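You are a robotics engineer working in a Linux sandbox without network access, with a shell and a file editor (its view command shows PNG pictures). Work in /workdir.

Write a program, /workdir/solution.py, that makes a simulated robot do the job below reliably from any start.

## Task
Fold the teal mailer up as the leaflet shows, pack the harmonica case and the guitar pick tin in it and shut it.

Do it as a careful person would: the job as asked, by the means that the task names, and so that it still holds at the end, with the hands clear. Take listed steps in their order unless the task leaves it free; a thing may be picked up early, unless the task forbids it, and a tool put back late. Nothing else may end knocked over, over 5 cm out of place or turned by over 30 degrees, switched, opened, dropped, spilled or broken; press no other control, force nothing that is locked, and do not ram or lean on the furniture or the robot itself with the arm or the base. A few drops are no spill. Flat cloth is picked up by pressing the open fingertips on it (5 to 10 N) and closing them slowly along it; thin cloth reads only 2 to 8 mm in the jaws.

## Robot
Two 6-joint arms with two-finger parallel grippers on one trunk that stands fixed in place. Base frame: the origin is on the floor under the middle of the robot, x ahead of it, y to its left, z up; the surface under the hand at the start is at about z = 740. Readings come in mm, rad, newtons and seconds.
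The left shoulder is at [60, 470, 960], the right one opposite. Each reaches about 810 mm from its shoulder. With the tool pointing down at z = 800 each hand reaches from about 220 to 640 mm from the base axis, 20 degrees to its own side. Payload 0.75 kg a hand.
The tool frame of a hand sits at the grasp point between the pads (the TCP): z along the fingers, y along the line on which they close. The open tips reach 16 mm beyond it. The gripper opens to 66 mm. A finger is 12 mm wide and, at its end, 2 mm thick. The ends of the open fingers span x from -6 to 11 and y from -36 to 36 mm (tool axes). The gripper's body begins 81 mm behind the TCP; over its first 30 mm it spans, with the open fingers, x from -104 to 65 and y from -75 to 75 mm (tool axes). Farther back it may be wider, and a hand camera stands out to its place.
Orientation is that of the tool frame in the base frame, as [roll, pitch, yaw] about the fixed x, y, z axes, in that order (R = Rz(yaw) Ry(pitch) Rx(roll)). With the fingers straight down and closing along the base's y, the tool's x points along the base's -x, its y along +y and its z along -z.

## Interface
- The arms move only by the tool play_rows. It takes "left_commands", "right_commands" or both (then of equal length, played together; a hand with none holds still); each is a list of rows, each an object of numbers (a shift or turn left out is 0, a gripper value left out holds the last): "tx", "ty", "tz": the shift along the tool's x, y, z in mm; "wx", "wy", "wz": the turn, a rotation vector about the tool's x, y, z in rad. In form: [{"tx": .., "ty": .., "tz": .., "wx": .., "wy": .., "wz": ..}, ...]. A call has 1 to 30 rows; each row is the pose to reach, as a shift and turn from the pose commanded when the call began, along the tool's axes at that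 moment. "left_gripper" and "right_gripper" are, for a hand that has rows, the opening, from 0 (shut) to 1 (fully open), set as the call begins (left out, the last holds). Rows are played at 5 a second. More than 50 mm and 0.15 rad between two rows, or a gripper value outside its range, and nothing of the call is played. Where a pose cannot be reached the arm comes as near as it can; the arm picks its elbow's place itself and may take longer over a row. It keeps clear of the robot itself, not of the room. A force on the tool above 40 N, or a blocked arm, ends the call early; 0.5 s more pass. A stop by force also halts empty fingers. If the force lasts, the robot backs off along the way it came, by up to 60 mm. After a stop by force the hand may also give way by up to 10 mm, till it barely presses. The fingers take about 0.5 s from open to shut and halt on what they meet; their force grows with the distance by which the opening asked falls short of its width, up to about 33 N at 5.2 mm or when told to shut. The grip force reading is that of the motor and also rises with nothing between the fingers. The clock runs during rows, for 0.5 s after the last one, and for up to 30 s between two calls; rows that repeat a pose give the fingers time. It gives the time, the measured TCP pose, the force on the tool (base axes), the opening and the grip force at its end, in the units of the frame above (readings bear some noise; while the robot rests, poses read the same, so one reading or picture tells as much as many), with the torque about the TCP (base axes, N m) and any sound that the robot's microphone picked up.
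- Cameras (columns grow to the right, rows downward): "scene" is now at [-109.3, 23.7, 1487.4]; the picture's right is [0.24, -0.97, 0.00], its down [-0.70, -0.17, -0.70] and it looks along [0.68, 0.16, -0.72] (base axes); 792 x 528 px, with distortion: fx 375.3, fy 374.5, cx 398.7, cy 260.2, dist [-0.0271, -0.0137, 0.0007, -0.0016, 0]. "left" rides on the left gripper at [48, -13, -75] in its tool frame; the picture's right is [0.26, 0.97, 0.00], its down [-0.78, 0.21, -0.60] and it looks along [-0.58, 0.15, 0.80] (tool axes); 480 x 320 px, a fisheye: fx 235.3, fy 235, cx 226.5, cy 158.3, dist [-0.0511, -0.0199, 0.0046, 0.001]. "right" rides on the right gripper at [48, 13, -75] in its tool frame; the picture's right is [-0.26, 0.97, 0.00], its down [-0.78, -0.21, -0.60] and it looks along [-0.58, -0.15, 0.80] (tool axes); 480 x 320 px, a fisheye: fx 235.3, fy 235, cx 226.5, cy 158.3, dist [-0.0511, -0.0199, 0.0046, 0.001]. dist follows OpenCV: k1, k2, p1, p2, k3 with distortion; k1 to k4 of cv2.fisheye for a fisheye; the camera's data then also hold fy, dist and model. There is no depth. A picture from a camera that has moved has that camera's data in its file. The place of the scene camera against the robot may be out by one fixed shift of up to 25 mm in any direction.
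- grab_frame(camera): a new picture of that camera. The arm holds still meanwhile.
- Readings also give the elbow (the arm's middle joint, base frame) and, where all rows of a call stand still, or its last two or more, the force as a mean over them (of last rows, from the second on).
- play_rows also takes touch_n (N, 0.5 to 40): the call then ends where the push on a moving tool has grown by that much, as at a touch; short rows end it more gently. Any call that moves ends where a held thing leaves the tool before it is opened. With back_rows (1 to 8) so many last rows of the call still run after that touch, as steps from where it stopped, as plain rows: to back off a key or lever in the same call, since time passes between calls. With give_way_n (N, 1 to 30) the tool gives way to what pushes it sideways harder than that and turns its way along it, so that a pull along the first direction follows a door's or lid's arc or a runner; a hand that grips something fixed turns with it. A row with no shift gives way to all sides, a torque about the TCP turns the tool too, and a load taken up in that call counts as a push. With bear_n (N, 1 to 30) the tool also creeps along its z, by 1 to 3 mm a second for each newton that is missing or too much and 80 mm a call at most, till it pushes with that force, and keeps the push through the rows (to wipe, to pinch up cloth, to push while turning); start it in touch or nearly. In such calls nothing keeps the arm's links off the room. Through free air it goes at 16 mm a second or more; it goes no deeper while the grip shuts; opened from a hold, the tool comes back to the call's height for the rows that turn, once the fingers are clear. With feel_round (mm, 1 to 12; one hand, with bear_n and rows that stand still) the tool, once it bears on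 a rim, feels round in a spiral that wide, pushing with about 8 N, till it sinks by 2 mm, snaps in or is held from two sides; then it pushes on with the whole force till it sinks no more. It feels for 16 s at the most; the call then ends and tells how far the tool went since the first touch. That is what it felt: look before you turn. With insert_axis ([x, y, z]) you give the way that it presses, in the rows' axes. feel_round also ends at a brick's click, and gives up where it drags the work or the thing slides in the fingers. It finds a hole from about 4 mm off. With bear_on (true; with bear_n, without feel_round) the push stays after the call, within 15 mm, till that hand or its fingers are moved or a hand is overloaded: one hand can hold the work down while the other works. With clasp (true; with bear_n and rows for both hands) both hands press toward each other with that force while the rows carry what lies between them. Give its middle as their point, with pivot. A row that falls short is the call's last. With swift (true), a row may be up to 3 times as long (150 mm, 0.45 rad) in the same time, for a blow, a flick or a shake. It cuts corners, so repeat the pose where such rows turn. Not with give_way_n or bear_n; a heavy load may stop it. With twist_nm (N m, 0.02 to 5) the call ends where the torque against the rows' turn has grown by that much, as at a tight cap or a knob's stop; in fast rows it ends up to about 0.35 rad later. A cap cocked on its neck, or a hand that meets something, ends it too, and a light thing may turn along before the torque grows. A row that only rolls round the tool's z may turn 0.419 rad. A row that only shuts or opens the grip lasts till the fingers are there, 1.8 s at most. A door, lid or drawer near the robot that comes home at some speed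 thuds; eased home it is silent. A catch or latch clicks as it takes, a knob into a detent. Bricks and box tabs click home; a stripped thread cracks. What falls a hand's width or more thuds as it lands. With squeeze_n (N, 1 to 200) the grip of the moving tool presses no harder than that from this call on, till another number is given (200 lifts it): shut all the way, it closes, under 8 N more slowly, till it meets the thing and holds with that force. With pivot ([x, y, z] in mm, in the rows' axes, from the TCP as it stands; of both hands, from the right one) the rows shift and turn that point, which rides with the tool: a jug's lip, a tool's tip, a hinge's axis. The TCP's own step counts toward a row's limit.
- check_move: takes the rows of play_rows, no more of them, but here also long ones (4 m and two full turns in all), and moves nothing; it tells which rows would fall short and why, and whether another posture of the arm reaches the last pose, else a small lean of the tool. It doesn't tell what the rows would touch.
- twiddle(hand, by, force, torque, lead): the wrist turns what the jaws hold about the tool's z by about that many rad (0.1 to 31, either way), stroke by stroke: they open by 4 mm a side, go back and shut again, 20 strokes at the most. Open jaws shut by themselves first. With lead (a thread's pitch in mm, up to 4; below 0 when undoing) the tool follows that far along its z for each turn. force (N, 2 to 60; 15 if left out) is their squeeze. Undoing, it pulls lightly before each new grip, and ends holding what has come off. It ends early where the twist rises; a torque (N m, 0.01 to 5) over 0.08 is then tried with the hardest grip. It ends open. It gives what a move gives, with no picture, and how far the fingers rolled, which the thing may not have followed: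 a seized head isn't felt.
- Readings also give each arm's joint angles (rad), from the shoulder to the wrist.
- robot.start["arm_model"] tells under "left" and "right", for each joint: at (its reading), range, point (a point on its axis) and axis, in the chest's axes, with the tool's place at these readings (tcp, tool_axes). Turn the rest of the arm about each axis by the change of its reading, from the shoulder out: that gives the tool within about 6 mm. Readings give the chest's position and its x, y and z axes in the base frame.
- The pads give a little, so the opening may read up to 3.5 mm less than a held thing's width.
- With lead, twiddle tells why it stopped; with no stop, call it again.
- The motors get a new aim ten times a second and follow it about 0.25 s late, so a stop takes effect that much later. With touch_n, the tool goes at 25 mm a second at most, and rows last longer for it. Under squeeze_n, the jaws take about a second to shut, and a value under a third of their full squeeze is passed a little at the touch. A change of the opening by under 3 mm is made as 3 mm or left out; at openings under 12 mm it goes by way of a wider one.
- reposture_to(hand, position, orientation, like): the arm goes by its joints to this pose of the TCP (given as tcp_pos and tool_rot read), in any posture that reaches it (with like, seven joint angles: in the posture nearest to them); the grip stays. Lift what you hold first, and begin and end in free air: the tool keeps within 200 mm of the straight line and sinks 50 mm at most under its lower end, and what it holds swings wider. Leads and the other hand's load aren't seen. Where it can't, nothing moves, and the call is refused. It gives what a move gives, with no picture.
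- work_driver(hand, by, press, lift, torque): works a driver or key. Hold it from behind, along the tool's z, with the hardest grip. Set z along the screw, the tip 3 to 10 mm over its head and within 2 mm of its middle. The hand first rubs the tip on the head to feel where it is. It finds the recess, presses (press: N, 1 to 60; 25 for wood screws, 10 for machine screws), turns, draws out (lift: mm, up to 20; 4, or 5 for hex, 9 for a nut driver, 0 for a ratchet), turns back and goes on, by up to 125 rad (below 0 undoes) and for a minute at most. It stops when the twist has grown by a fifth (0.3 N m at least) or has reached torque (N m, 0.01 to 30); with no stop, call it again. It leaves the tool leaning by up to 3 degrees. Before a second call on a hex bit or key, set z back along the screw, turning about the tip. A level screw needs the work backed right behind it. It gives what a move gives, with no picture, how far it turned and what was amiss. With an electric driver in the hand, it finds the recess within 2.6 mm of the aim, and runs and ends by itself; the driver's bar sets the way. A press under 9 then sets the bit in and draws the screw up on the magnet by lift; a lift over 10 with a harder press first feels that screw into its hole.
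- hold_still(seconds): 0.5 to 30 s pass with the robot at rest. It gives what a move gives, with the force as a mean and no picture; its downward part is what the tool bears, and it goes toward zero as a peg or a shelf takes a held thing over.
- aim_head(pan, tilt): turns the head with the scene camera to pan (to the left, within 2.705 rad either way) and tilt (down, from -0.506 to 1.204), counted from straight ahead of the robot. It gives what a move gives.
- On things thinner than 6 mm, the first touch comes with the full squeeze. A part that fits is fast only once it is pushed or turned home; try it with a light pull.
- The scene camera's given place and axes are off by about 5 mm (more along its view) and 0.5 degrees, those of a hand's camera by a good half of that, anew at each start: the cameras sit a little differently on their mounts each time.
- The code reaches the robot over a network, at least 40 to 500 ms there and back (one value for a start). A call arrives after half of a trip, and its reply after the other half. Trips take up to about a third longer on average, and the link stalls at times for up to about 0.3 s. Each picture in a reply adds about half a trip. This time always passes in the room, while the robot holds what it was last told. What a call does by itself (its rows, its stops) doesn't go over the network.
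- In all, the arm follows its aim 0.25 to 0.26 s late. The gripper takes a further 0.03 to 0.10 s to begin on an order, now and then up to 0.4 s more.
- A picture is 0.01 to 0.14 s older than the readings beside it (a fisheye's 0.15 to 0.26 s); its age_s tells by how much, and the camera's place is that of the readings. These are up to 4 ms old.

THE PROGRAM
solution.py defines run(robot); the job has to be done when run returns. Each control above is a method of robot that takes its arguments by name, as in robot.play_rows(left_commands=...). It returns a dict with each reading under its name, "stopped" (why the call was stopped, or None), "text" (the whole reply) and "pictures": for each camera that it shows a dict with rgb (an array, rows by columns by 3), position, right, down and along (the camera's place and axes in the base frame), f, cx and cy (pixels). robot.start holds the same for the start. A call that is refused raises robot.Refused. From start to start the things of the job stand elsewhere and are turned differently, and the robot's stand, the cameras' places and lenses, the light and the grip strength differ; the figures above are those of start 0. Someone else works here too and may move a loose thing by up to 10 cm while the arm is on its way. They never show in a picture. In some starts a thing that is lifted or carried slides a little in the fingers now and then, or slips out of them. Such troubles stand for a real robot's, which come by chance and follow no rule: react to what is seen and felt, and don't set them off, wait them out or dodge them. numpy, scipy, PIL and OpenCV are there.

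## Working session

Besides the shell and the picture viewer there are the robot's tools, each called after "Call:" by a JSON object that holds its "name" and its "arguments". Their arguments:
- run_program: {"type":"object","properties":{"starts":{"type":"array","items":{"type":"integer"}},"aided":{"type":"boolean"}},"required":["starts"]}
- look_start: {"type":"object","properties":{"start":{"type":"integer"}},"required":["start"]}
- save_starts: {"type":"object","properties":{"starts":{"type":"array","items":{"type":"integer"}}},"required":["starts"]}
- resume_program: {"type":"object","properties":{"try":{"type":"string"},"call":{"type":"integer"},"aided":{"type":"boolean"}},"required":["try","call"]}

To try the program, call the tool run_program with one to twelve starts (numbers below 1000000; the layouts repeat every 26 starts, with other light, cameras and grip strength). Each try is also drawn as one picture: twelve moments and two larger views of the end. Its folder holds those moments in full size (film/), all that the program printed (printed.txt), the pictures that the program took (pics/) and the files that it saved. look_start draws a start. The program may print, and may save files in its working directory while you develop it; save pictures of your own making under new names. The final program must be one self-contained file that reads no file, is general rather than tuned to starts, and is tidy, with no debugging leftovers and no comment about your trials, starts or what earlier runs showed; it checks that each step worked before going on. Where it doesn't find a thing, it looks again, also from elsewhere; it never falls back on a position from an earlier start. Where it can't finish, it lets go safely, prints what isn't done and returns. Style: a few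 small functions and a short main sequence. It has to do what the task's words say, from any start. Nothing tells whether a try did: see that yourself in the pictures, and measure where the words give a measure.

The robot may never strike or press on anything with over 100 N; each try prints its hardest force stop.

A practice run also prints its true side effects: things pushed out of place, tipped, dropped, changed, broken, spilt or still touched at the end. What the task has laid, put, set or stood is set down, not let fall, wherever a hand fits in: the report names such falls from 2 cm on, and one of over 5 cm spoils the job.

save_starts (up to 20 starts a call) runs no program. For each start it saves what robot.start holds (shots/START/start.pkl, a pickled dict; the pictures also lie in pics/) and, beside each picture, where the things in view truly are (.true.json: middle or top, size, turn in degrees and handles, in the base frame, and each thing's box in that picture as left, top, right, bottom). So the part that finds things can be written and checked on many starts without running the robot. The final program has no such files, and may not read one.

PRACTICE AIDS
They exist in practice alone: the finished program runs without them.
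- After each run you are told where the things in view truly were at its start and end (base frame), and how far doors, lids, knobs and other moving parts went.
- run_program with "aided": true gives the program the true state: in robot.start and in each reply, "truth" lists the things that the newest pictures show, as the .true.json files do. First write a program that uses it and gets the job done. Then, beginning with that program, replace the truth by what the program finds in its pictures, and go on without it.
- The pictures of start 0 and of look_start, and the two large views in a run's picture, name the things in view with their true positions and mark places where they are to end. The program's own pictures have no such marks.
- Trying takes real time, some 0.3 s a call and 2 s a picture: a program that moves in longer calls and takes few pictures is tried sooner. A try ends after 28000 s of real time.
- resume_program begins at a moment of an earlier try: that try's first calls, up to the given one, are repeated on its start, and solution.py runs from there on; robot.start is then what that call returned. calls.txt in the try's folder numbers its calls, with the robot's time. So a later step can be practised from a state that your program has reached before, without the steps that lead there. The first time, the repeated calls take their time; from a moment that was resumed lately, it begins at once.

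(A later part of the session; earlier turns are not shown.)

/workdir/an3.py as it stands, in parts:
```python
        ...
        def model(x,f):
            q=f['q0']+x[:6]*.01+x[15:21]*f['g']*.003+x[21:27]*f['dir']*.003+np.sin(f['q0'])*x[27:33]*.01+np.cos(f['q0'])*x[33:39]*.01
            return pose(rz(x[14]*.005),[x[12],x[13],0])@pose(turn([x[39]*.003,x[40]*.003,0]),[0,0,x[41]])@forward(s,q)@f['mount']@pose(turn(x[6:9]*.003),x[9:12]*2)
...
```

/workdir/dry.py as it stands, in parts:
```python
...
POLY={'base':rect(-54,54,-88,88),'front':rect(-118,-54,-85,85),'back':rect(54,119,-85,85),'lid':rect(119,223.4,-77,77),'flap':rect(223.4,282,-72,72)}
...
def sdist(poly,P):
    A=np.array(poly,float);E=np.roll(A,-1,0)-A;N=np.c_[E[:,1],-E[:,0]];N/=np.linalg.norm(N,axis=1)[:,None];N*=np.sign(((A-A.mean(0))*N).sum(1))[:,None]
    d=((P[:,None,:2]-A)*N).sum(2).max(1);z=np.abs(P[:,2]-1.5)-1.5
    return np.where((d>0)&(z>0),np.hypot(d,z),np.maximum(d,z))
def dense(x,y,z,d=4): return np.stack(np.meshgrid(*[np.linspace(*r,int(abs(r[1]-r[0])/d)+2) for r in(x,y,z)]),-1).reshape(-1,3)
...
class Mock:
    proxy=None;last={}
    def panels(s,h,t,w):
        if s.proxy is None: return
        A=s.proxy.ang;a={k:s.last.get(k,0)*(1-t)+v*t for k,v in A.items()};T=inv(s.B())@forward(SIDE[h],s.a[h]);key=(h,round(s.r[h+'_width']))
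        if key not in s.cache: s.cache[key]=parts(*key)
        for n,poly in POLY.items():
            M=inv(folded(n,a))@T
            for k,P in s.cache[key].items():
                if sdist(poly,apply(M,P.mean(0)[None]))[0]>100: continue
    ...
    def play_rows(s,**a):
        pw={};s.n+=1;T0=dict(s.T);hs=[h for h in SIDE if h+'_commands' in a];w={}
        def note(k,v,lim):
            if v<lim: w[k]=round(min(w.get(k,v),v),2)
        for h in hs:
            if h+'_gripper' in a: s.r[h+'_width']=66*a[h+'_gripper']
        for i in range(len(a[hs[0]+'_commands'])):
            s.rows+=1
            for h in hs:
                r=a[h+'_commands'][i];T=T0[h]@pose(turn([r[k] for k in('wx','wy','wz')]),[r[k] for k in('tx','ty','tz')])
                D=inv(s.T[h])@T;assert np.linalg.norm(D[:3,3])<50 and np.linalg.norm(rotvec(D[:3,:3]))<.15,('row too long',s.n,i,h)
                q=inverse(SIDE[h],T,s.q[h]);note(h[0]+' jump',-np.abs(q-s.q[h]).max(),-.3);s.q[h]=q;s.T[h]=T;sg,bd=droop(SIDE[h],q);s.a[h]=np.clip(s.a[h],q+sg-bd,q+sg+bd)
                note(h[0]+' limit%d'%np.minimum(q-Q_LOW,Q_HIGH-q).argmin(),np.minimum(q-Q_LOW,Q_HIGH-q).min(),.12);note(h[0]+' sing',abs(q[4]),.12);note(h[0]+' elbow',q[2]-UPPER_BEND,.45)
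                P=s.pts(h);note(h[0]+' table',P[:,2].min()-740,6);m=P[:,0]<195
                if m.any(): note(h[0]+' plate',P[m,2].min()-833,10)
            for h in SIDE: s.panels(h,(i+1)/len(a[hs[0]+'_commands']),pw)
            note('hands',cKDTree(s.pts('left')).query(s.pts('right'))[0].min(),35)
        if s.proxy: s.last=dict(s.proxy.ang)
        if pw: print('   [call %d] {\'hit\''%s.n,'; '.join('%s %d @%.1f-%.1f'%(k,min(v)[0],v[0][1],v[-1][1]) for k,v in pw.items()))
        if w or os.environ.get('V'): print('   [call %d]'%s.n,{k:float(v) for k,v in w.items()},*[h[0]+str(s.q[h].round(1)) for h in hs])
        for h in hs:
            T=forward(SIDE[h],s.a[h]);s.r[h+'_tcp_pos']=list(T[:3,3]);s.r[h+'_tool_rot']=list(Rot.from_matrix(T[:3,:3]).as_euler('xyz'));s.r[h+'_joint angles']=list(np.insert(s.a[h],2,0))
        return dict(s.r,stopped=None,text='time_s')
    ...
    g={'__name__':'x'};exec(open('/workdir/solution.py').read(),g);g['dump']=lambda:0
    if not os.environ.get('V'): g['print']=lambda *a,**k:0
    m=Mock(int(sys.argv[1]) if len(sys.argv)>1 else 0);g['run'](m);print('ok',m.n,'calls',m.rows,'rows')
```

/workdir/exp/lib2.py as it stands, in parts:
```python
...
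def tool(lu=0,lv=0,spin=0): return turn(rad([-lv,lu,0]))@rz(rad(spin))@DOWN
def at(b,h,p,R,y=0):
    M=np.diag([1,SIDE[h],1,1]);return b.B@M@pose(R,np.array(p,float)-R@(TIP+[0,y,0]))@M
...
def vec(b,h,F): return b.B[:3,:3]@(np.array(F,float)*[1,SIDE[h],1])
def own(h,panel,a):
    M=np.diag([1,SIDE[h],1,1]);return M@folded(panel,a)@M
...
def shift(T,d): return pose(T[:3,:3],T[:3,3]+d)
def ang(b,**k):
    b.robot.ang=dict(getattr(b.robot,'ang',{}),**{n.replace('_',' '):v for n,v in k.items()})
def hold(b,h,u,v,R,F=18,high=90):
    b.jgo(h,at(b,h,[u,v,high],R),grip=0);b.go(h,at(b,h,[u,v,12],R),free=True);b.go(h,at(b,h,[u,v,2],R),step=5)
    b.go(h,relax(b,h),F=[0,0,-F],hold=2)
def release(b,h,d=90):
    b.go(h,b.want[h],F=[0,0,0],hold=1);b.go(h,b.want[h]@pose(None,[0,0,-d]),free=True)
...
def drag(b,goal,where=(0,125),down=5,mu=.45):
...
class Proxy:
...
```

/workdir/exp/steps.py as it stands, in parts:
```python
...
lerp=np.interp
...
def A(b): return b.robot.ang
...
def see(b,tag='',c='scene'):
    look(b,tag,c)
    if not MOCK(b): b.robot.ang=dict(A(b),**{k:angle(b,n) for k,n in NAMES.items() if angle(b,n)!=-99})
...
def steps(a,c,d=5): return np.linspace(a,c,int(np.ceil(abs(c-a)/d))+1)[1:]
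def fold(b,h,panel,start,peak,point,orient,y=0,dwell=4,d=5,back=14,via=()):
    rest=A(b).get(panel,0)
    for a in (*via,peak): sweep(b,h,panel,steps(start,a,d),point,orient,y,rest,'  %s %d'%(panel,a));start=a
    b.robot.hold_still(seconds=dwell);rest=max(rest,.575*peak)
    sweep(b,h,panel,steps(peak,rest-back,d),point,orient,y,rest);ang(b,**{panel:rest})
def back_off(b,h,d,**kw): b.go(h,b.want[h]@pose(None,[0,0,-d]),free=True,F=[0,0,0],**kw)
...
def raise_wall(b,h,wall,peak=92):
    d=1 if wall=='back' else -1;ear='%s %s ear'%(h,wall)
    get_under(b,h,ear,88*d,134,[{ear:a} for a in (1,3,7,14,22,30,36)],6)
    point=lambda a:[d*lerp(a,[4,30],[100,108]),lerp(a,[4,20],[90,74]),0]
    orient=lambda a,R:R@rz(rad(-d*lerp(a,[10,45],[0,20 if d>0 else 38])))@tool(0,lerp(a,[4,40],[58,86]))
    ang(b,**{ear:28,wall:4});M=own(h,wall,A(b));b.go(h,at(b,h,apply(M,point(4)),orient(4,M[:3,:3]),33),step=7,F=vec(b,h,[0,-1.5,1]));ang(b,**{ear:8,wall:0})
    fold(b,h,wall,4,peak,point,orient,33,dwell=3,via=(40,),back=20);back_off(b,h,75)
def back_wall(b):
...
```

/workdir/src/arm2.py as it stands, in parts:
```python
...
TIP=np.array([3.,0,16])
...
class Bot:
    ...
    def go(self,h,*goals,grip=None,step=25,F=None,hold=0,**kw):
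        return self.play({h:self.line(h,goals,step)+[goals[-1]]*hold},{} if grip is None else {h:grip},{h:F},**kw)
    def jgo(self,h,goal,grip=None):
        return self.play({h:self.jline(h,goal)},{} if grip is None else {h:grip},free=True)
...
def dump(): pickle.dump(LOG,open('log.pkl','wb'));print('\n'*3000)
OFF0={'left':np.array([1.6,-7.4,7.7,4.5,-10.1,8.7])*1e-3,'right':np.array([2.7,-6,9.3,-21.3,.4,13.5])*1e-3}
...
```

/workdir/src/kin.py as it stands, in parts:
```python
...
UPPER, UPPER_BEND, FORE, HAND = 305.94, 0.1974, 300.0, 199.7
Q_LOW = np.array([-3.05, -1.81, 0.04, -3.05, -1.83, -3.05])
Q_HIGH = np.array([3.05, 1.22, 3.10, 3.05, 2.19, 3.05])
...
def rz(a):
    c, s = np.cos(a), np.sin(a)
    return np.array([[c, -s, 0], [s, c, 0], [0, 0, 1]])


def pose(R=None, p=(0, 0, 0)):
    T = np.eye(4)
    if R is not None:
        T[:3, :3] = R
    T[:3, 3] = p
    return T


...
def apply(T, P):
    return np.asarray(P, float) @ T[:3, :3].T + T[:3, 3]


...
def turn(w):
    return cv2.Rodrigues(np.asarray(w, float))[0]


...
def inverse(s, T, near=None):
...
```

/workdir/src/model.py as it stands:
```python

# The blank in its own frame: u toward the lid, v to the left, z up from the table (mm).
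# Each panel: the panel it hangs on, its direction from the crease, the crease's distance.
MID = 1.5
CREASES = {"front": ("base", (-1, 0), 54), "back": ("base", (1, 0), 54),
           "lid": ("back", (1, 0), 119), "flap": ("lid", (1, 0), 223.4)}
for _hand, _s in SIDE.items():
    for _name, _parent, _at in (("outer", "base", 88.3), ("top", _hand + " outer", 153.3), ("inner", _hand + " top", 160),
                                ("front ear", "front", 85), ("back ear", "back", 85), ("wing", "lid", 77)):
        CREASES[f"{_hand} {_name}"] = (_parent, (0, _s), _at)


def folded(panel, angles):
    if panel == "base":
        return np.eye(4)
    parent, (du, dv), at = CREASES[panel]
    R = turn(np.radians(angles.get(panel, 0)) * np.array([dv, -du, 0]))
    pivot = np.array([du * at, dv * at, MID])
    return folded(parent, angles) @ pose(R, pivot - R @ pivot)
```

Call:
{"name": "run_program", "arguments": {"starts": [0], "aided": true}}

```text
start 0: the program ran to its end; ended at 75 s after 42 calls; force stops 0; side effects: none; picture: runs/028_start0/film.png
truly, at the start (base frame, mm): teal mailer middle [358.0, 16.0, 741.0], turned -89.0 degrees; harmonica case middle [367.0, 301.0, 751.0], turned -97.0 degrees; teal mailer inside top [362.0, 16.0, 743.0], turned -89.0 degrees; guitar pick tin middle [395.0, -320.0, 749.0], turned -50.0 degrees; teal mailer right inner wall middle [362.0, -176.0, 741.0], turned to 0.0 degrees (shut 90.0, open 0.0); teal mailer right wall top middle [361.0, -141.0, 741.0], turned to 0.0 degrees (shut 90.0, open 0.0); teal mailer left wall top middle [355.0, 173.0, 741.0], turned to 0.0 degrees (shut 90.0, open 0.0); teal mailer left outer wall middle [356.0, 137.0, 741.0], turned to -0.0 degrees (shut 90.0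, open 0.0); teal mailer left front ear middle [271.0, 123.0, 741.0], turned to -0.0 degrees (shut 90.0, open 0.0); teal mailer left inner wall middle [354.0, 208.0, 741.0], turned to 0.0 degrees (shut 90.0, open 0.0); teal mailer right outer wall middle [361.0, -105.0, 741.0], turned to -0.0 degrees (shut 90.0, open 0.0); teal mailer right back ear middle [445.0, -91.0, 741.0], turned to 0.0 degrees (shut 90.0, open 0.0); teal mailer left back ear middle [441.0, 127.0, 741.0], turned to 0.0 degrees (shut 90.0, open 0.0); teal mailer right front ear middle [275.0, -94.0, 741.0], turned to -0.0 degrees (shut 90.0, open 0.0); teal mailer front wall middle [272.0, 14.0, 741.0], turned to 0.0 degrees (shut 90.0, open 0.0); teal mailer back wall middle [445.0, 18.0, 741.0], turned to -0.0 degrees (shut 90.0, open 0.0)
truly, at the end (base frame, mm): teal mailer middle [360.0, 17.0, 741.0], turned -90.0 degrees; harmonica case middle [367.0, 301.0, 751.0], turned -97.0 degrees; teal mailer inside top [364.0, 17.0, 743.0], turned -90.0 degrees; guitar pick tin middle [395.0, -320.0, 749.0], turned -50.0 degrees; teal mailer left lid wing middle [458.0, 118.0, 839.0], turned to -1.4 degrees (shut 90.0, open 0.0); teal mailer right front ear middle [275.0, -92.0, 742.0], turned to 0.7 degrees (shut 90.0, open 0.0); teal mailer front wall middle [274.0, 17.0, 742.0], turned to 1.3 degrees (shut 90.0, open 0.0); teal mailer left back ear middle [432.0, 119.0, 772.0], turned to -43.4 degrees (shut 90.0, open 0.0); teal mailer right outer wall middle [360.0, -104.0, 742.0], turned to 0.0 degrees (shut 90.0, open 0.0); teal mailer right wall top middle [360.0, -140.0, 742.0], turned to 0.0 degrees (shut 90.0, open 0.0); teal mailer back wall middle [415.0, 17.0, 774.0], turned to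 87.9 degrees (shut 90.0, open 0.0); teal mailer left wall top middle [360.0, 174.0, 742.0], turned to 1.0 degrees (shut 90.0, open 0.0); teal mailer left inner wall middle [360.0, 209.0, 742.0], turned to -0.0 degrees (shut 90.0, open 0.0); teal mailer right back ear middle [432.0, -86.0, 772.0], turned to -43.4 degrees (shut 90.0, open 0.0); teal mailer left outer wall middle [360.0, 138.0, 742.0], turned to 0.0 degrees (shut 90.0, open 0.0); teal mailer lid middle [457.0, 17.0, 840.0], turned to -48.8 degrees (shut 90.0, open 0.0)
truly, parts that move: teal mailer right inner wall turns from 90 (shut) to 0 (open) degrees: 0 at the start, 0 to 0 on the way, -0 at the end; teal mailer right wall top turns from 90 (shut) to 0 (open) degrees: 0 at the start, 0 to 0 on the way, 0 at the end; teal mailer left wall top turns from 90 (shut) to 0 (open) degrees: 0 at the start, 0 to 1 on the way, 1 at the end; teal mailer left outer wall turns from 90 (shut) to 0 (open) degrees: -0 at the start, -0.8 to 0.4 on the way, 0 at the end; teal mailer left front ear turns from 90 (shut) to 0 (open) degrees: -0 at the start, -0 to -0 on the way, 0 at the end; teal mailer left inner wall turns from 90 (shut) to 0 (open) degrees: 0 at the start, 0 to 0 on the way, -0 at the end; teal mailer right outer wall turns from 90 (shut) to 0 (open) degrees: -0 at the start, -0 to 0.4 on the way, 0 at the end; teal mailer right back ear turns from 90 (shut) to 0 (open) degrees: 0 at the start, -78 to 0 on the way, -43.4 at the end
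```

```bash
cd /workdir && ./last 9
```

```text
/workdir/runs/028_start0
held  | 359 18 741 y1 t0 
flick e [-2.9  0.2  0.9] tip [ 84.8 127.1  26.3] err [-0.3  1.4 -3.7] F [ 1.9  5.2 -1.2] w 65.9 | 359 18 741 y1 t0 lbe 30
 probe tip [ 93.9 120.3   2.8] err [5.9 6.3 0.3] F [-2.1  3.5  4.4] w 65.9 | 359 18 741 y1 t0 lbe 12
  back 40 tip [96.8 85.4 29. ] err [ 3.8  8.7 -6. ] F [-1.9  5.9 -1.5] w 65.9 | 361 17 744 y0 t2 bw 28 fw 2 lbe 14
  back 92 tip [55.3 85.4 49.4] err [ 5.   9.5 -6.1] F [ 6.1  7.1 -3.2] w 65.9 | 361 17 741 y0 t0 bw 91 fw 1 lbe 13
raised  | 360 17 741 y0 t0 bw 51 fw 1 lbe 11
pinch tip [129.4  64.1  95.2] err [-0.5 -1.9  0.7] F [ 6.4 -2.  -0.5] w 2.0 | 360 17 741 y0 t0 bw 51 fw 1 lbe 11
drive 90  | 360 17 741 y0 t0 bw 91 fw 1 l -9 lbe 11
 tip [ 61.7  64.8 120.5] err [-3.7 -1.2  0.2] F [ 7.   0.8 -3.1] w 2.0 | 360 17 741 y0 t0 bw 91 fw 1 l -9 lbe 11
drive 115  | 360 17 742 y0 t0 bw 106 fw 1 l -17 lbe 10 low -1
 tip [ 38.1  64.5 119.1] err [ 0.1 -1.5  4.9] F [9.8 1.  2.8] w 3.1 | 360 17 742 y0 t0 bw 106 fw 1 l -17 lbe 10 low -1
drive 140  | 360 17 741 y0 t0 bw 141 fw 1 l -59 lbe -13 llw -1 lwt 1 rbe -12
 tip [12.2 64.8 96.7] err [-3.4 -1.2 -0.4] F [6.9 2.1 9.9] w 2.3 | 360 17 741 y0 t0 bw 141 fw 1 l -59 lbe -13 llw -1 lwt 1 rbe -12
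drive 165  | 360 17 741 y0 t0 bw 160 fw 1 l -80 lbe -71 llw -1 lwt 1 rbe -71
 tip [ 7.  64.7 83. ] err [ 4.4 -1.3 10.9] F [ 3.3  3.  21.9] w 2.0 | 360 17 741 y0 t0 bw 160 fw 1 l -80 lbe -71 llw -1 lwt 1 rbe -71
drive 93  | 360 17 741 y0 t0 bw 96 fw 1 l -51 lbe -43 llw -1 rbe -43
 tip [ 85.7  64.3 104.4] err [-3.8 -1.7 -0.9] F [-4.   0.9  3.5] w 2.0 | 360 17 741 y0 t0 bw 96 fw 1 l -51 lbe -43 llw -1 rbe -43
back done  | 360 17 741 y0 t0 bw 88 fw 1 l -49 lbe -43 llw -1 lwt 1 rbe -43
```

```bash
cd /workdir
cat >> exp/steps.py <<'E'
def front_wall(b):
    h='left';hold(b,'right',-5,25,tool(-10,25,0));see(b,'held');raise_wall(b,h,'front');see(b,'raised');release(b,'right',60)
    hold(b,'right',30,25,tool(-10,22,0),high=60);see(b,'held');a0=A(b)['front']
    point=lambda a:[-110,lerp(a,[50,165],[45,45]),-lerp(a,[45,80],[6,0])];orient=lambda a,R:tool(-28,lerp(a,[50,120],[15,25]),0)
    T=at(b,h,apply(own(h,'front',{'front':a0-12}),point(a0)),orient(a0,0))
    b.jgo(h,T@pose(None,[0,0,-60]),grip=0);b.go(h,T,free=True)
    fold(b,h,'front',a0-12,163,point,orient,dwell=5,via=(90,120,145),back=10);back_off(b,h,70);see(b,'front done');release(b,'right')
def ear(b,h,wall):
    d=1 if wall=='back' else -1;name='%s %s ear'%(h,wall);a0=A(b).get(name,0)-18
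    point=lambda a:[d*74,85+lerp(a,[-40,20],[42,35]),-lerp(a,[-40,0],[6,1])]
    orient=lambda a,R:tool(d*lerp(a,[-50,0,90,165],[35,28,0,-27]),lerp(a,[-50,0,90,165],[50,52,40,32]),0)
    M=own(h,name,dict(A(b),**{name:a0}));T=at(b,h,apply(M,point(a0)),orient(a0,0))
    b.jgo(h,shift(T,vec(b,h,[0,55,25])),grip=0);b.go(h,T,free=True)
    fold(b,h,name,a0,163,point,orient,dwell=4,d=8,via=(30,90,130),back=14);b.go(h,shift(b.want[h],vec(b,h,[0,50,60])),free=True,F=[0,0,0]);see(b,name)
def hold_side(b,h): hold(b,h,-8,22,tool(-6,14,75));see(b,'held')
def ears(b,h):
    hold_side(b,OTHER[h]);ear(b,h,'front');ear(b,h,'back');release(b,OTHER[h])
E
cat > exp/run.py <<'E'
def run(robot):
  try:
    b=Bot(Proxy(robot),OFF0);ang(b,back=88,lid=-49,left_back_ear=-43,right_back_ear=-43);see(b,'start')
    drag(b,(395,10,0));see(b,'dragged');front_wall(b)
    ears(b,'left');ears(b,'right')
  finally: dump()
E
./dr exp/run.py
```

```text
   [call 7] {'hit' l d405/l wing 3 @0.8-1.0
   [call 8] {'hit' l d405/l wing -1 @0.5-1.0; r d405/r wing 3 @0.5-0.5
   [call 9] {'hit' l d405/l wing 2 @0.7-1.0
   [call 10] {'hit' l d405/l wing -1 @0.5-1.0; r d405/r wing 3 @0.5-0.5
   [call 17] {'hit' r d405/r wing 0 @1.0-1.0
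   [call 17] {'r table': -4.24} r[0.9 0.8 1.6 0.3 0.4 0.6]
   [call 19] {'hit' r d405/r wing 0 @0.1-1.0
   [call 20] {'hit' r d405/r wing 0 @0.5-1.0
   [call 21] {'hit' r d405/r wing 0 @0.3-1.0
   [call 22] {'hit' r d405/r wing 0 @0.3-1.0
   [call 23] {'hit' r d405/r wing 0 @0.1-1.0
   [call 24] {'hit' r d405/r wing 0 @1.0-1.0
   [call 25] {'hit' r d405/r wing 0 @0.1-1.0
   [call 25] {'l jump': -0.35} l[ 0.6  0.5  2.3  1.8  0.7 -1.1]
   [call 26] {'hit' r d405/r wing 0 @0.5-1.0
   [call 27] {'hit' r d405/r wing 0 @0.2-1.0; l f+/l front ear -1 @1.0-1.0
   [call 28] {'hit' l f+/l front ear -1 @0.2-1.0; r d405/r wing 0 @0.2-1.0
   [call 28] {'l table': 5.23} l[ 0.7  0.6  2.2  2.   0.9 -1.2]
   [call 29] {'hit' l f+/l front ear -1 @0.1-1.0; r d405/r wing 0 @0.1-1.0; l f+/front -1 @0.4-1.0
   [call 29] {'l table': 3.23} l[ 0.8  0.6  2.4  2.8  1.  -0.9]
   [call 30] {'hit' l f+/front -1 @0.1-0.1; l f+/l front ear -1 @0.1-0.8; r d405/r wing 0 @0.1-1.0; r cam/front -1 @0.4-1.0
   [call 32] {'hit' l f+/l front ear -1 @0.1-1.0; r cam/front -1 @0.1-0.6; r d405/r wing 0 @0.1-1.0; l f+/front -1 @0.3-1.0
   [call 33] {'hit' r d405/r wing 0 @0.3-1.0
   [call 35] {'hit' r d405/r wing 0 @0.5-1.0
   [call 35] {'r table': -4.24} r[0.9 0.7 1.6 0.3 0.4 0.6]
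   [call 38] {'hit' r f+/back -1 @1.0-1.0; r f+/lid 0 @1.0-1.0; r d405/r wing 3 @1.0-1.0
   [call 39] {'hit' r f+/back -1 @0.5-1.0; r d405/lid 0 @0.5-1.0; r d405/r wing -1 @0.5-1.0; r f-/back -1 @1.0-1.0
   [call 40] {'hit' r d405/lid -1 @0.3-1.0; r d405/r wing -1 @0.3-1.0
   [call 40] {'r table': -4.74} r[0.9 0.8 1.4 0.2 0.5 0.7]
   [call 42] {'hit' r d405/lid -1 @0.1-1.0; r d405/r wing -1 @0.1-1.0
   [call 42] {'l plate': -6.6, 'l sing': 0.02} l[ 1.3  0.3  2.1  2.2 -0.5 -1.1]
   [call 43] {'hit' r d405/lid -1 @0.3-1.0; r d405/r wing -1 @0.3-1.0
   [call 43] {'l plate': -19.09} l[ 1.2  0.5  2.   2.1 -0.4 -1. ]
   [call 44] {'hit' r d405/lid -1 @0.1-1.0; r d405/r wing -1 @0.1-1.0; l f+/front -1 @0.4-1.0; l f-/front -1 @0.4-1.0; r cam/front 5 @1.0-1.0
   [call 44] {'l plate': -15.83} l[ 1.1  0.4  2.   2.1 -0.3 -1.1]
   [call 45] {'hit' l f+/front -1 @0.2-1.0; r cam/front -1 @0.2-1.0; r d405/lid -1 @0.2-1.0; r d405/r wing -1 @0.2-1.0; l f-/front -1 @0.8-1.0
   [call 46] {'hit' l f+/front -1 @0.2-1.0; l f-/front -1 @0.2-1.0; r cam/front 1 @0.2-0.4; r d405/lid -1 @0.2-1.0; r d405/r wing -1 @0.2-1.0
   [call 47] {'hit' l f+/front -1 @0.2-1.0; l f-/front -1 @0.2-1.0; r d405/lid -1 @0.2-1.0; r d405/r wing -1 @0.2-1.0
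   [call 47] {'l sing': 0.12, 'hands': 34.72} l[ 0.9  0.6  1.9  1.4 -0.1 -0.6]
   [call 49] {'hit' l f+/front -1 @0.1-1.0; l f-/front -1 @0.1-0.6; r d405/lid -1 @0.1-1.0; r d405/r wing -1 @0.1-1.0; r cam/front -1 @0.4-0.9
   [call 49] {'l sing': 0.12} l[ 1.1  0.4  2.   2.1 -0.3 -1.1]
   [call 50] {'hit' r d405/lid -1 @0.3-1.0; r d405/r wing -1 @0.3-1.0; r cam/front 1 @0.7-1.0
   [call 52] {'hit' r cam/front 1 @0.5-1.0; r d405/lid -1 @0.5-1.0; r d405/r wing -1 @0.5-1.0
   [call 52] {'r table': -4.74} r[0.9 0.8 1.4 0.2 0.5 0.7]
   [call 57] {'hit' r rail/front -1 @0.7-1.0; r rail/r front ear -1 @0.7-1.0; r rail/back 4 @1.0-1.0; r rail/lid 2 @1.0-1.0
   [call 57] {'r table': -3.43} r[1.  0.8 1.4 0.1 0.7 2.2]
   [call 59] {'hit' r rail/front -1 @0.1-1.0; r rail/back 4 @0.1-1.0; r rail/lid 2 @0.1-1.0; r rail/r front ear -1 @0.1-1.0
   [call 59] {'l sing': 0.07} l[ 0.6  0.5  2.6  2.6  1.  -2.1]
   [call 60] {'hit' r rail/front -1 @0.3-1.0; r rail/back 4 @0.3-1.0; r rail/lid 2 @0.3-1.0; r rail/r front ear -1 @0.3-1.0
   [call 61] {'hit' r rail/front -1 @0.2-1.0; r rail/back 4 @0.2-1.0; r rail/lid 2 @0.2-1.0; r rail/r front ear -1 @0.2-1.0; l f+/l front ear -1 @0.8-1.0; l f-/l front ear -1 @0.8-1.0
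   [call 62] {'hit' l f+/l front ear -1 @0.1-1.0; l f-/l front ear -1 @0.1-1.0; r rail/front -1 @0.1-1.0; r rail/back 4 @0.1-1.0; r rail/lid 2 @0.1-1.0; r rail/r front ear -1 @0.1-1.0
   [call 63] {'hit' l f+/l front ear -1 @0.2-1.0; l f-/l front ear -1 @0.2-1.0; r rail/front -1 @0.2-1.0; r rail/back 4 @0.2-1.0; r rail/lid 2 @0.2-1.0; r rail/r front ear -1 @0.2-1.0; l d405/l wing -1 @0.4-1.0
   [call 64] {'hit' l d405/lid -1 @0.2-1.0; l f+/l front ear -1 @0.2-1.0; l f-/l front ear -1 @0.2-1.0; l d405/l wing -1 @0.2-1.0; r rail/front -1 @0.2-1.0; r rail/back 4 @0.2-1.0; r rail/lid 2 @0.2-1.0; r rail/r front e
   [call 64] {'hands': 32.56} l[0.7 0.8 1.5 0.9 1.1 0.1]
   [call 66] {'hit' l f+/front -1 @0.1-0.2; l f-/front -1 @0.1-0.2; l d405/lid -1 @0.1-0.3; l d405/l back ear -1 @0.1-0.2; l f+/l front ear -1 @0.1-0.5; l f-/l front ear -1 @0.1-1.0; l d405/l wing -1 @0.1-0.7; r rail/fro
   [call 67] {'hit' r rail/front -1 @0.2-1.0; r rail/back 4 @0.2-1.0; r rail/lid 2 @0.2-1.0; r rail/r front ear -1 @0.2-1.0
   [call 69] {'hit' r rail/front -1 @0.1-1.0; r rail/back 4 @0.1-1.0; r rail/lid 2 @0.1-1.0; r rail/r front ear -1 @0.1-1.0; l f-/l wing -1 @0.6-0.7
   [call 69] {'l limit1': 0.11} l[ 0.3  1.1  1.   1.   1.6 -0. ]
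  File "/workdir/dry.py", line 86, in <module>
    m=Mock(int(sys.argv[1]) if len(sys.argv)>1 else 0);g['run'](m);print('ok',m.n,'calls',m.rows,'rows')
  File "<string>", line 356, in run
  File "<string>", line 351, in ears
  File "<string>", line 347, in ear
  File "<string>", line 202, in go
  File "<string>", line 162, in play
  File "<string>", line 153, in comp
AssertionError: ('left', array([489.2, 120.7, 766.3]), array([0.4, 1.2, 0.8, 1. , 1.5, 0.1]))
```

```bash
cd /workdir && python3 - <<'E'
s=open('dry.py').read()
s=s.replace("if pw: print('   [call %d] {\\'hit\\''%s.n,'; '.join('%s %d @%.1f-%.1f'%(k,min(v)[0],v[0][1],v[-1][1]) for k,v in pw.items()))",
"for k,v in pw.items():\n            if os.environ.get('ALL') or k[2]!='f': s.rep.setdefault(k,[]).append((min(v)[0],s.n))")
s=s.replace("if w or os.environ.get('V'): print(","for k,v in w.items(): s.rep.setdefault(k,[]).append((v,s.n))\n        if os.environ.get('V'): print(")
s=s.replace("proxy=None;last={}","proxy=None;last={};rep={}")
s=s.replace("g['run'](m);print('ok',m.n,'calls',m.rows,'rows')","""g['STIFF']=g['STIFF']*1e6
    try: g['run'](m)
    finally:
        for k,v in m.rep.items():
            c=[n for _,n in v];r=[];
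            for n in c:
                if r and n-r[-1][1]<=3: r[-1][1]=n
                else: r.append([n,n])
            print('REP %s %g@%d in'%(k,*min(v)),' '.join('%d-%d'%tuple(x) for x in r))
        print('REP marks',' '.join(m.marks))
    print('ok',m.n,'calls',m.rows,'rows')""")
s=s.replace("g['print']=lambda *a,**k:0","g['print']=lambda *a,**k:(Mock.marks.append('%s:%d'%(a[0].strip().replace(' ','_'),m.n)) if a[1:2]==('',) else 0)")
s=s.replace("rep={}","rep={};marks=[]")
open('dry.py','w').write(s)
E
cat > dr <<'E'
#!/bin/bash
cd /workdir; ./mk src/kin.py src/model.py src/arm2.py exp/lib2.py exp/steps.py "$1"; python3 dry.py $2 2>&1 | cut -c1-400 | grep -E "REP|Err|^ok|string.*line"
E
cat > design.py <<'E'
"offline choice of hand leans: clearance from card, table, plate, other hand, joint limits"
from dry import *
from scipy.optimize import differential_evolution
rad=np.radians;TIP=np.array([3.,0,16]);DOWN=np.diag([-1.,1,-1]);lerp=np.interp
def tool(lu=0,lv=0,spin=0): return turn(rad([-lv,lu,0]))@rz(rad(spin))@DOWN
def shell(x,y,z,d):
    P=dense(x,y,z,d);lo,hi=P.min(0),P.max(0);return P[((P==lo)|(P==hi)).sum(1)>=2]
def cloud(w):
    o=[shell((-27,18),(-75,75),(-78,-97),11),shell((-104,-35),(-22,22),(-96,-132),11),shell((25,60),(-28,2),(-73,-90),11),shell((-30,30),(-30,30),(-100,-230),25)]
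    for f in(1,-1):
        for z in np.r_[16:-46:-6.,-55,-65]:
            o.append(np.array([(x,f*(w/2+y),z) for x in(lerp(-z,[-16,45],[-3,-32]),lerp(-z,[-16,45],[3,-3]),lerp(-z,[-16,45],[9,25])) for y in(0,lerp(-z,[-16,45],[2,30]))]))
    return np.vstack(o)
CL={}
class State:
    "distance field of the card; panels thickened on the side a hand must not be is not needed as the clouds are dense"
    def __init__(s,a):
        P=[]
        for n,poly in POLY.items():
            Q=np.array(poly,float);g=dense((Q[:,0].min(),Q[:,0].max()),(Q[:,1].min(),Q[:,1].max()),(1.5,1.5),2.5)[::2];g=g[sdist(poly,g)<=0.01]
            P.append(apply(folded(n,a),g))
        s.t=cKDTree(np.vstack(P))
def place(p,R,y=0): return pose(R,np.array(p,float)-R@(TIP+[0,y,0]))
BOXES=[(385,-30),(395,30)]
def margin(S,T,w,y=0,s=1,boxes=None,skip=14,contact=None):
    "T: own-side pose; s=-1: the hand works on the right. Returns named margins (mm-like)"
    if w not in CL: CL[w]=cloud(w)
    C=CL[w];far=np.min([np.linalg.norm(C-TIP-[0,k,0],axis=1) for k in (contact or [y])],0);P=apply(T,C);m=far>skip;k=np.minimum(1,far[m]/70)
    o={'card':((S.t.query(P[m]*[1,s,1],distance_upper_bound=40)[0].clip(0,40)-1.5)/k).min(),'table':(P[m,2]/k).min()}
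    for x,yy in boxes or BOXES:
        o['plate']=min(o.get('plate',99),np.maximum(P[:,0]+x-185,P[:,2]-93).min())
        q=inverse(1,pose(None,[x,yy,740])@T,np.array([.8,.7,1.6,.6,.8,.3]))
        if q is None: o['limit']=-50;continue
        o['limit']=min(o.get('limit',99),100*np.minimum(q-Q_LOW,Q_HIGH-q).min(),60*(q[2]-UPPER_BEND-.3));o['sing']=min(o.get('sing',99),45*abs(q[4]))
    return o,P*[1,s,1]
def solve(fun,bounds,n=25,pop=10,seed=0,x0=None):
    def cost(x):
        M=fun(x);return np.log(sum(np.exp(-np.clip(v,-60,60)/3.) for o in M for v in o.values()))*3
    r=differential_evolution(cost,bounds,maxiter=n,popsize=pop,seed=seed,polish=False,x0=x0,tol=1e-4);x=np.round(r.x);report(fun,x);return x
def report(fun,x):
    M=fun(x);print(x.astype(int).tolist(),{k:[round(o[k]) for o in M if k in o] for k in {k for o in M for k in o} if min(o[k] for o in M if k in o)<14})
def pair(S,T,w,y,H,**k):
    a,P=margin(S,T,w,y,**k);b,Q=margin(S,H,0,s=-1,boxes=k.get('boxes'));a['hands']=cKDTree(P).query(Q)[0].min()-8;a.update({'h'+k:v for k,v in b.items()});return a
E
cat > d1.py <<'E'
from design import *
import sys
base={'back':88,'lid':-49,'left back ear':-43,'right back ear':-43}
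if sys.argv[1]=='front':
    As=(40,60,90,120,145,165);S={a:State(dict(base,front=a)) for a in As}
    def f(x):
        H=place([x[0],x[1],3],tool(*x[2:5]))
        return [pair(S[a],place(apply(folded('front',{'front':a}),[-110,x[5],-lerp(a,[45,80],[6,0])]),tool(*[lerp(a,[40,140],[x[6+i],x[9+i]]) for i in range(3)])),0,0,H,skip=22) for a in As]
    for seed in (0,1): solve(f,[(15,35),(0,50),(-20,10),(0,40),(-200,90),(20,75),(-45,0),(0,60),(-100,60),(-45,10),(0,60),(-100,60)],seed=seed,n=40,pop=6)
else:
  for wall,d,extra in (('back',1,{}),('front',-1,{'left back ear':95})):
    n='left %s ear'%wall;As=(-40,0,45,90,130,165)
    S={a:State({**base,'front':90,'right back ear':95,'right front ear':95,**extra,n:a}) for a in As}
    def f(x):
        H=place([x[0],x[1],3],tool(*x[2:5]))
        return [pair(S[a],place(apply(folded(n,{'back':88,'front':90,n:a}),[d*74,85+lerp(a,[-40,45],[44,35]),-lerp(a,[-40,30],[8,0])]),tool(*[lerp(a,[45,165],[x[5+i],x[8+i]]) for i in range(3)])),0,0,H,skip=24) for a in As]
    for seed in (0,): solve(f,[(-20,15),(0,40),(-15,10),(0,30),(-200,90),(-30,30),(20,65),(-120,60),(-35,35),(10,60),(-120,60)],seed=seed,n=40,pop=6)
E
time (python3 d1.py front & python3 d1.py ears; wait)
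```

```text
[5, 19, -8, 10, 6, 6, 60, -58, -25, 50, -81] {'card': [11, 11, 14, 14, 7, 2]}
[-10, 5, -2, 10, 7, -7, 52, -42, 10, 54, -46] {'hcard': [12, 12, 12, 12, 12, 12], 'card': [10, 7, 5, 11, 9, 2]}
[33, 45, -18, 2, 1, 41, -18, 11, -17, -43, 25, -29] {'plate': [11, 19, 37, 55, 42, 36], 'hcard': [8, 8, 5, 8, 3, 8]}
[34, 26, -9, 7, -180, 74, -8, 7, -66, -8, 30, -98] {'hcard': [8, 8, 8, 8, 3, 8]}
real	2m56.196s
user	5m20.622s
sys	0m0.238s
```

```bash
cd /workdir && ls
```

```text
__pycache__
an1.py
an2.py
an3.py
an4.py
an5.py
an6.py
an7.py
an8.py
d1.py
design.py
dr
dry.py
exp
flat.py
geo.py
last
mk
pics
rect.py
runs
shots
solution.py
src
start0
track.pkl
v
```

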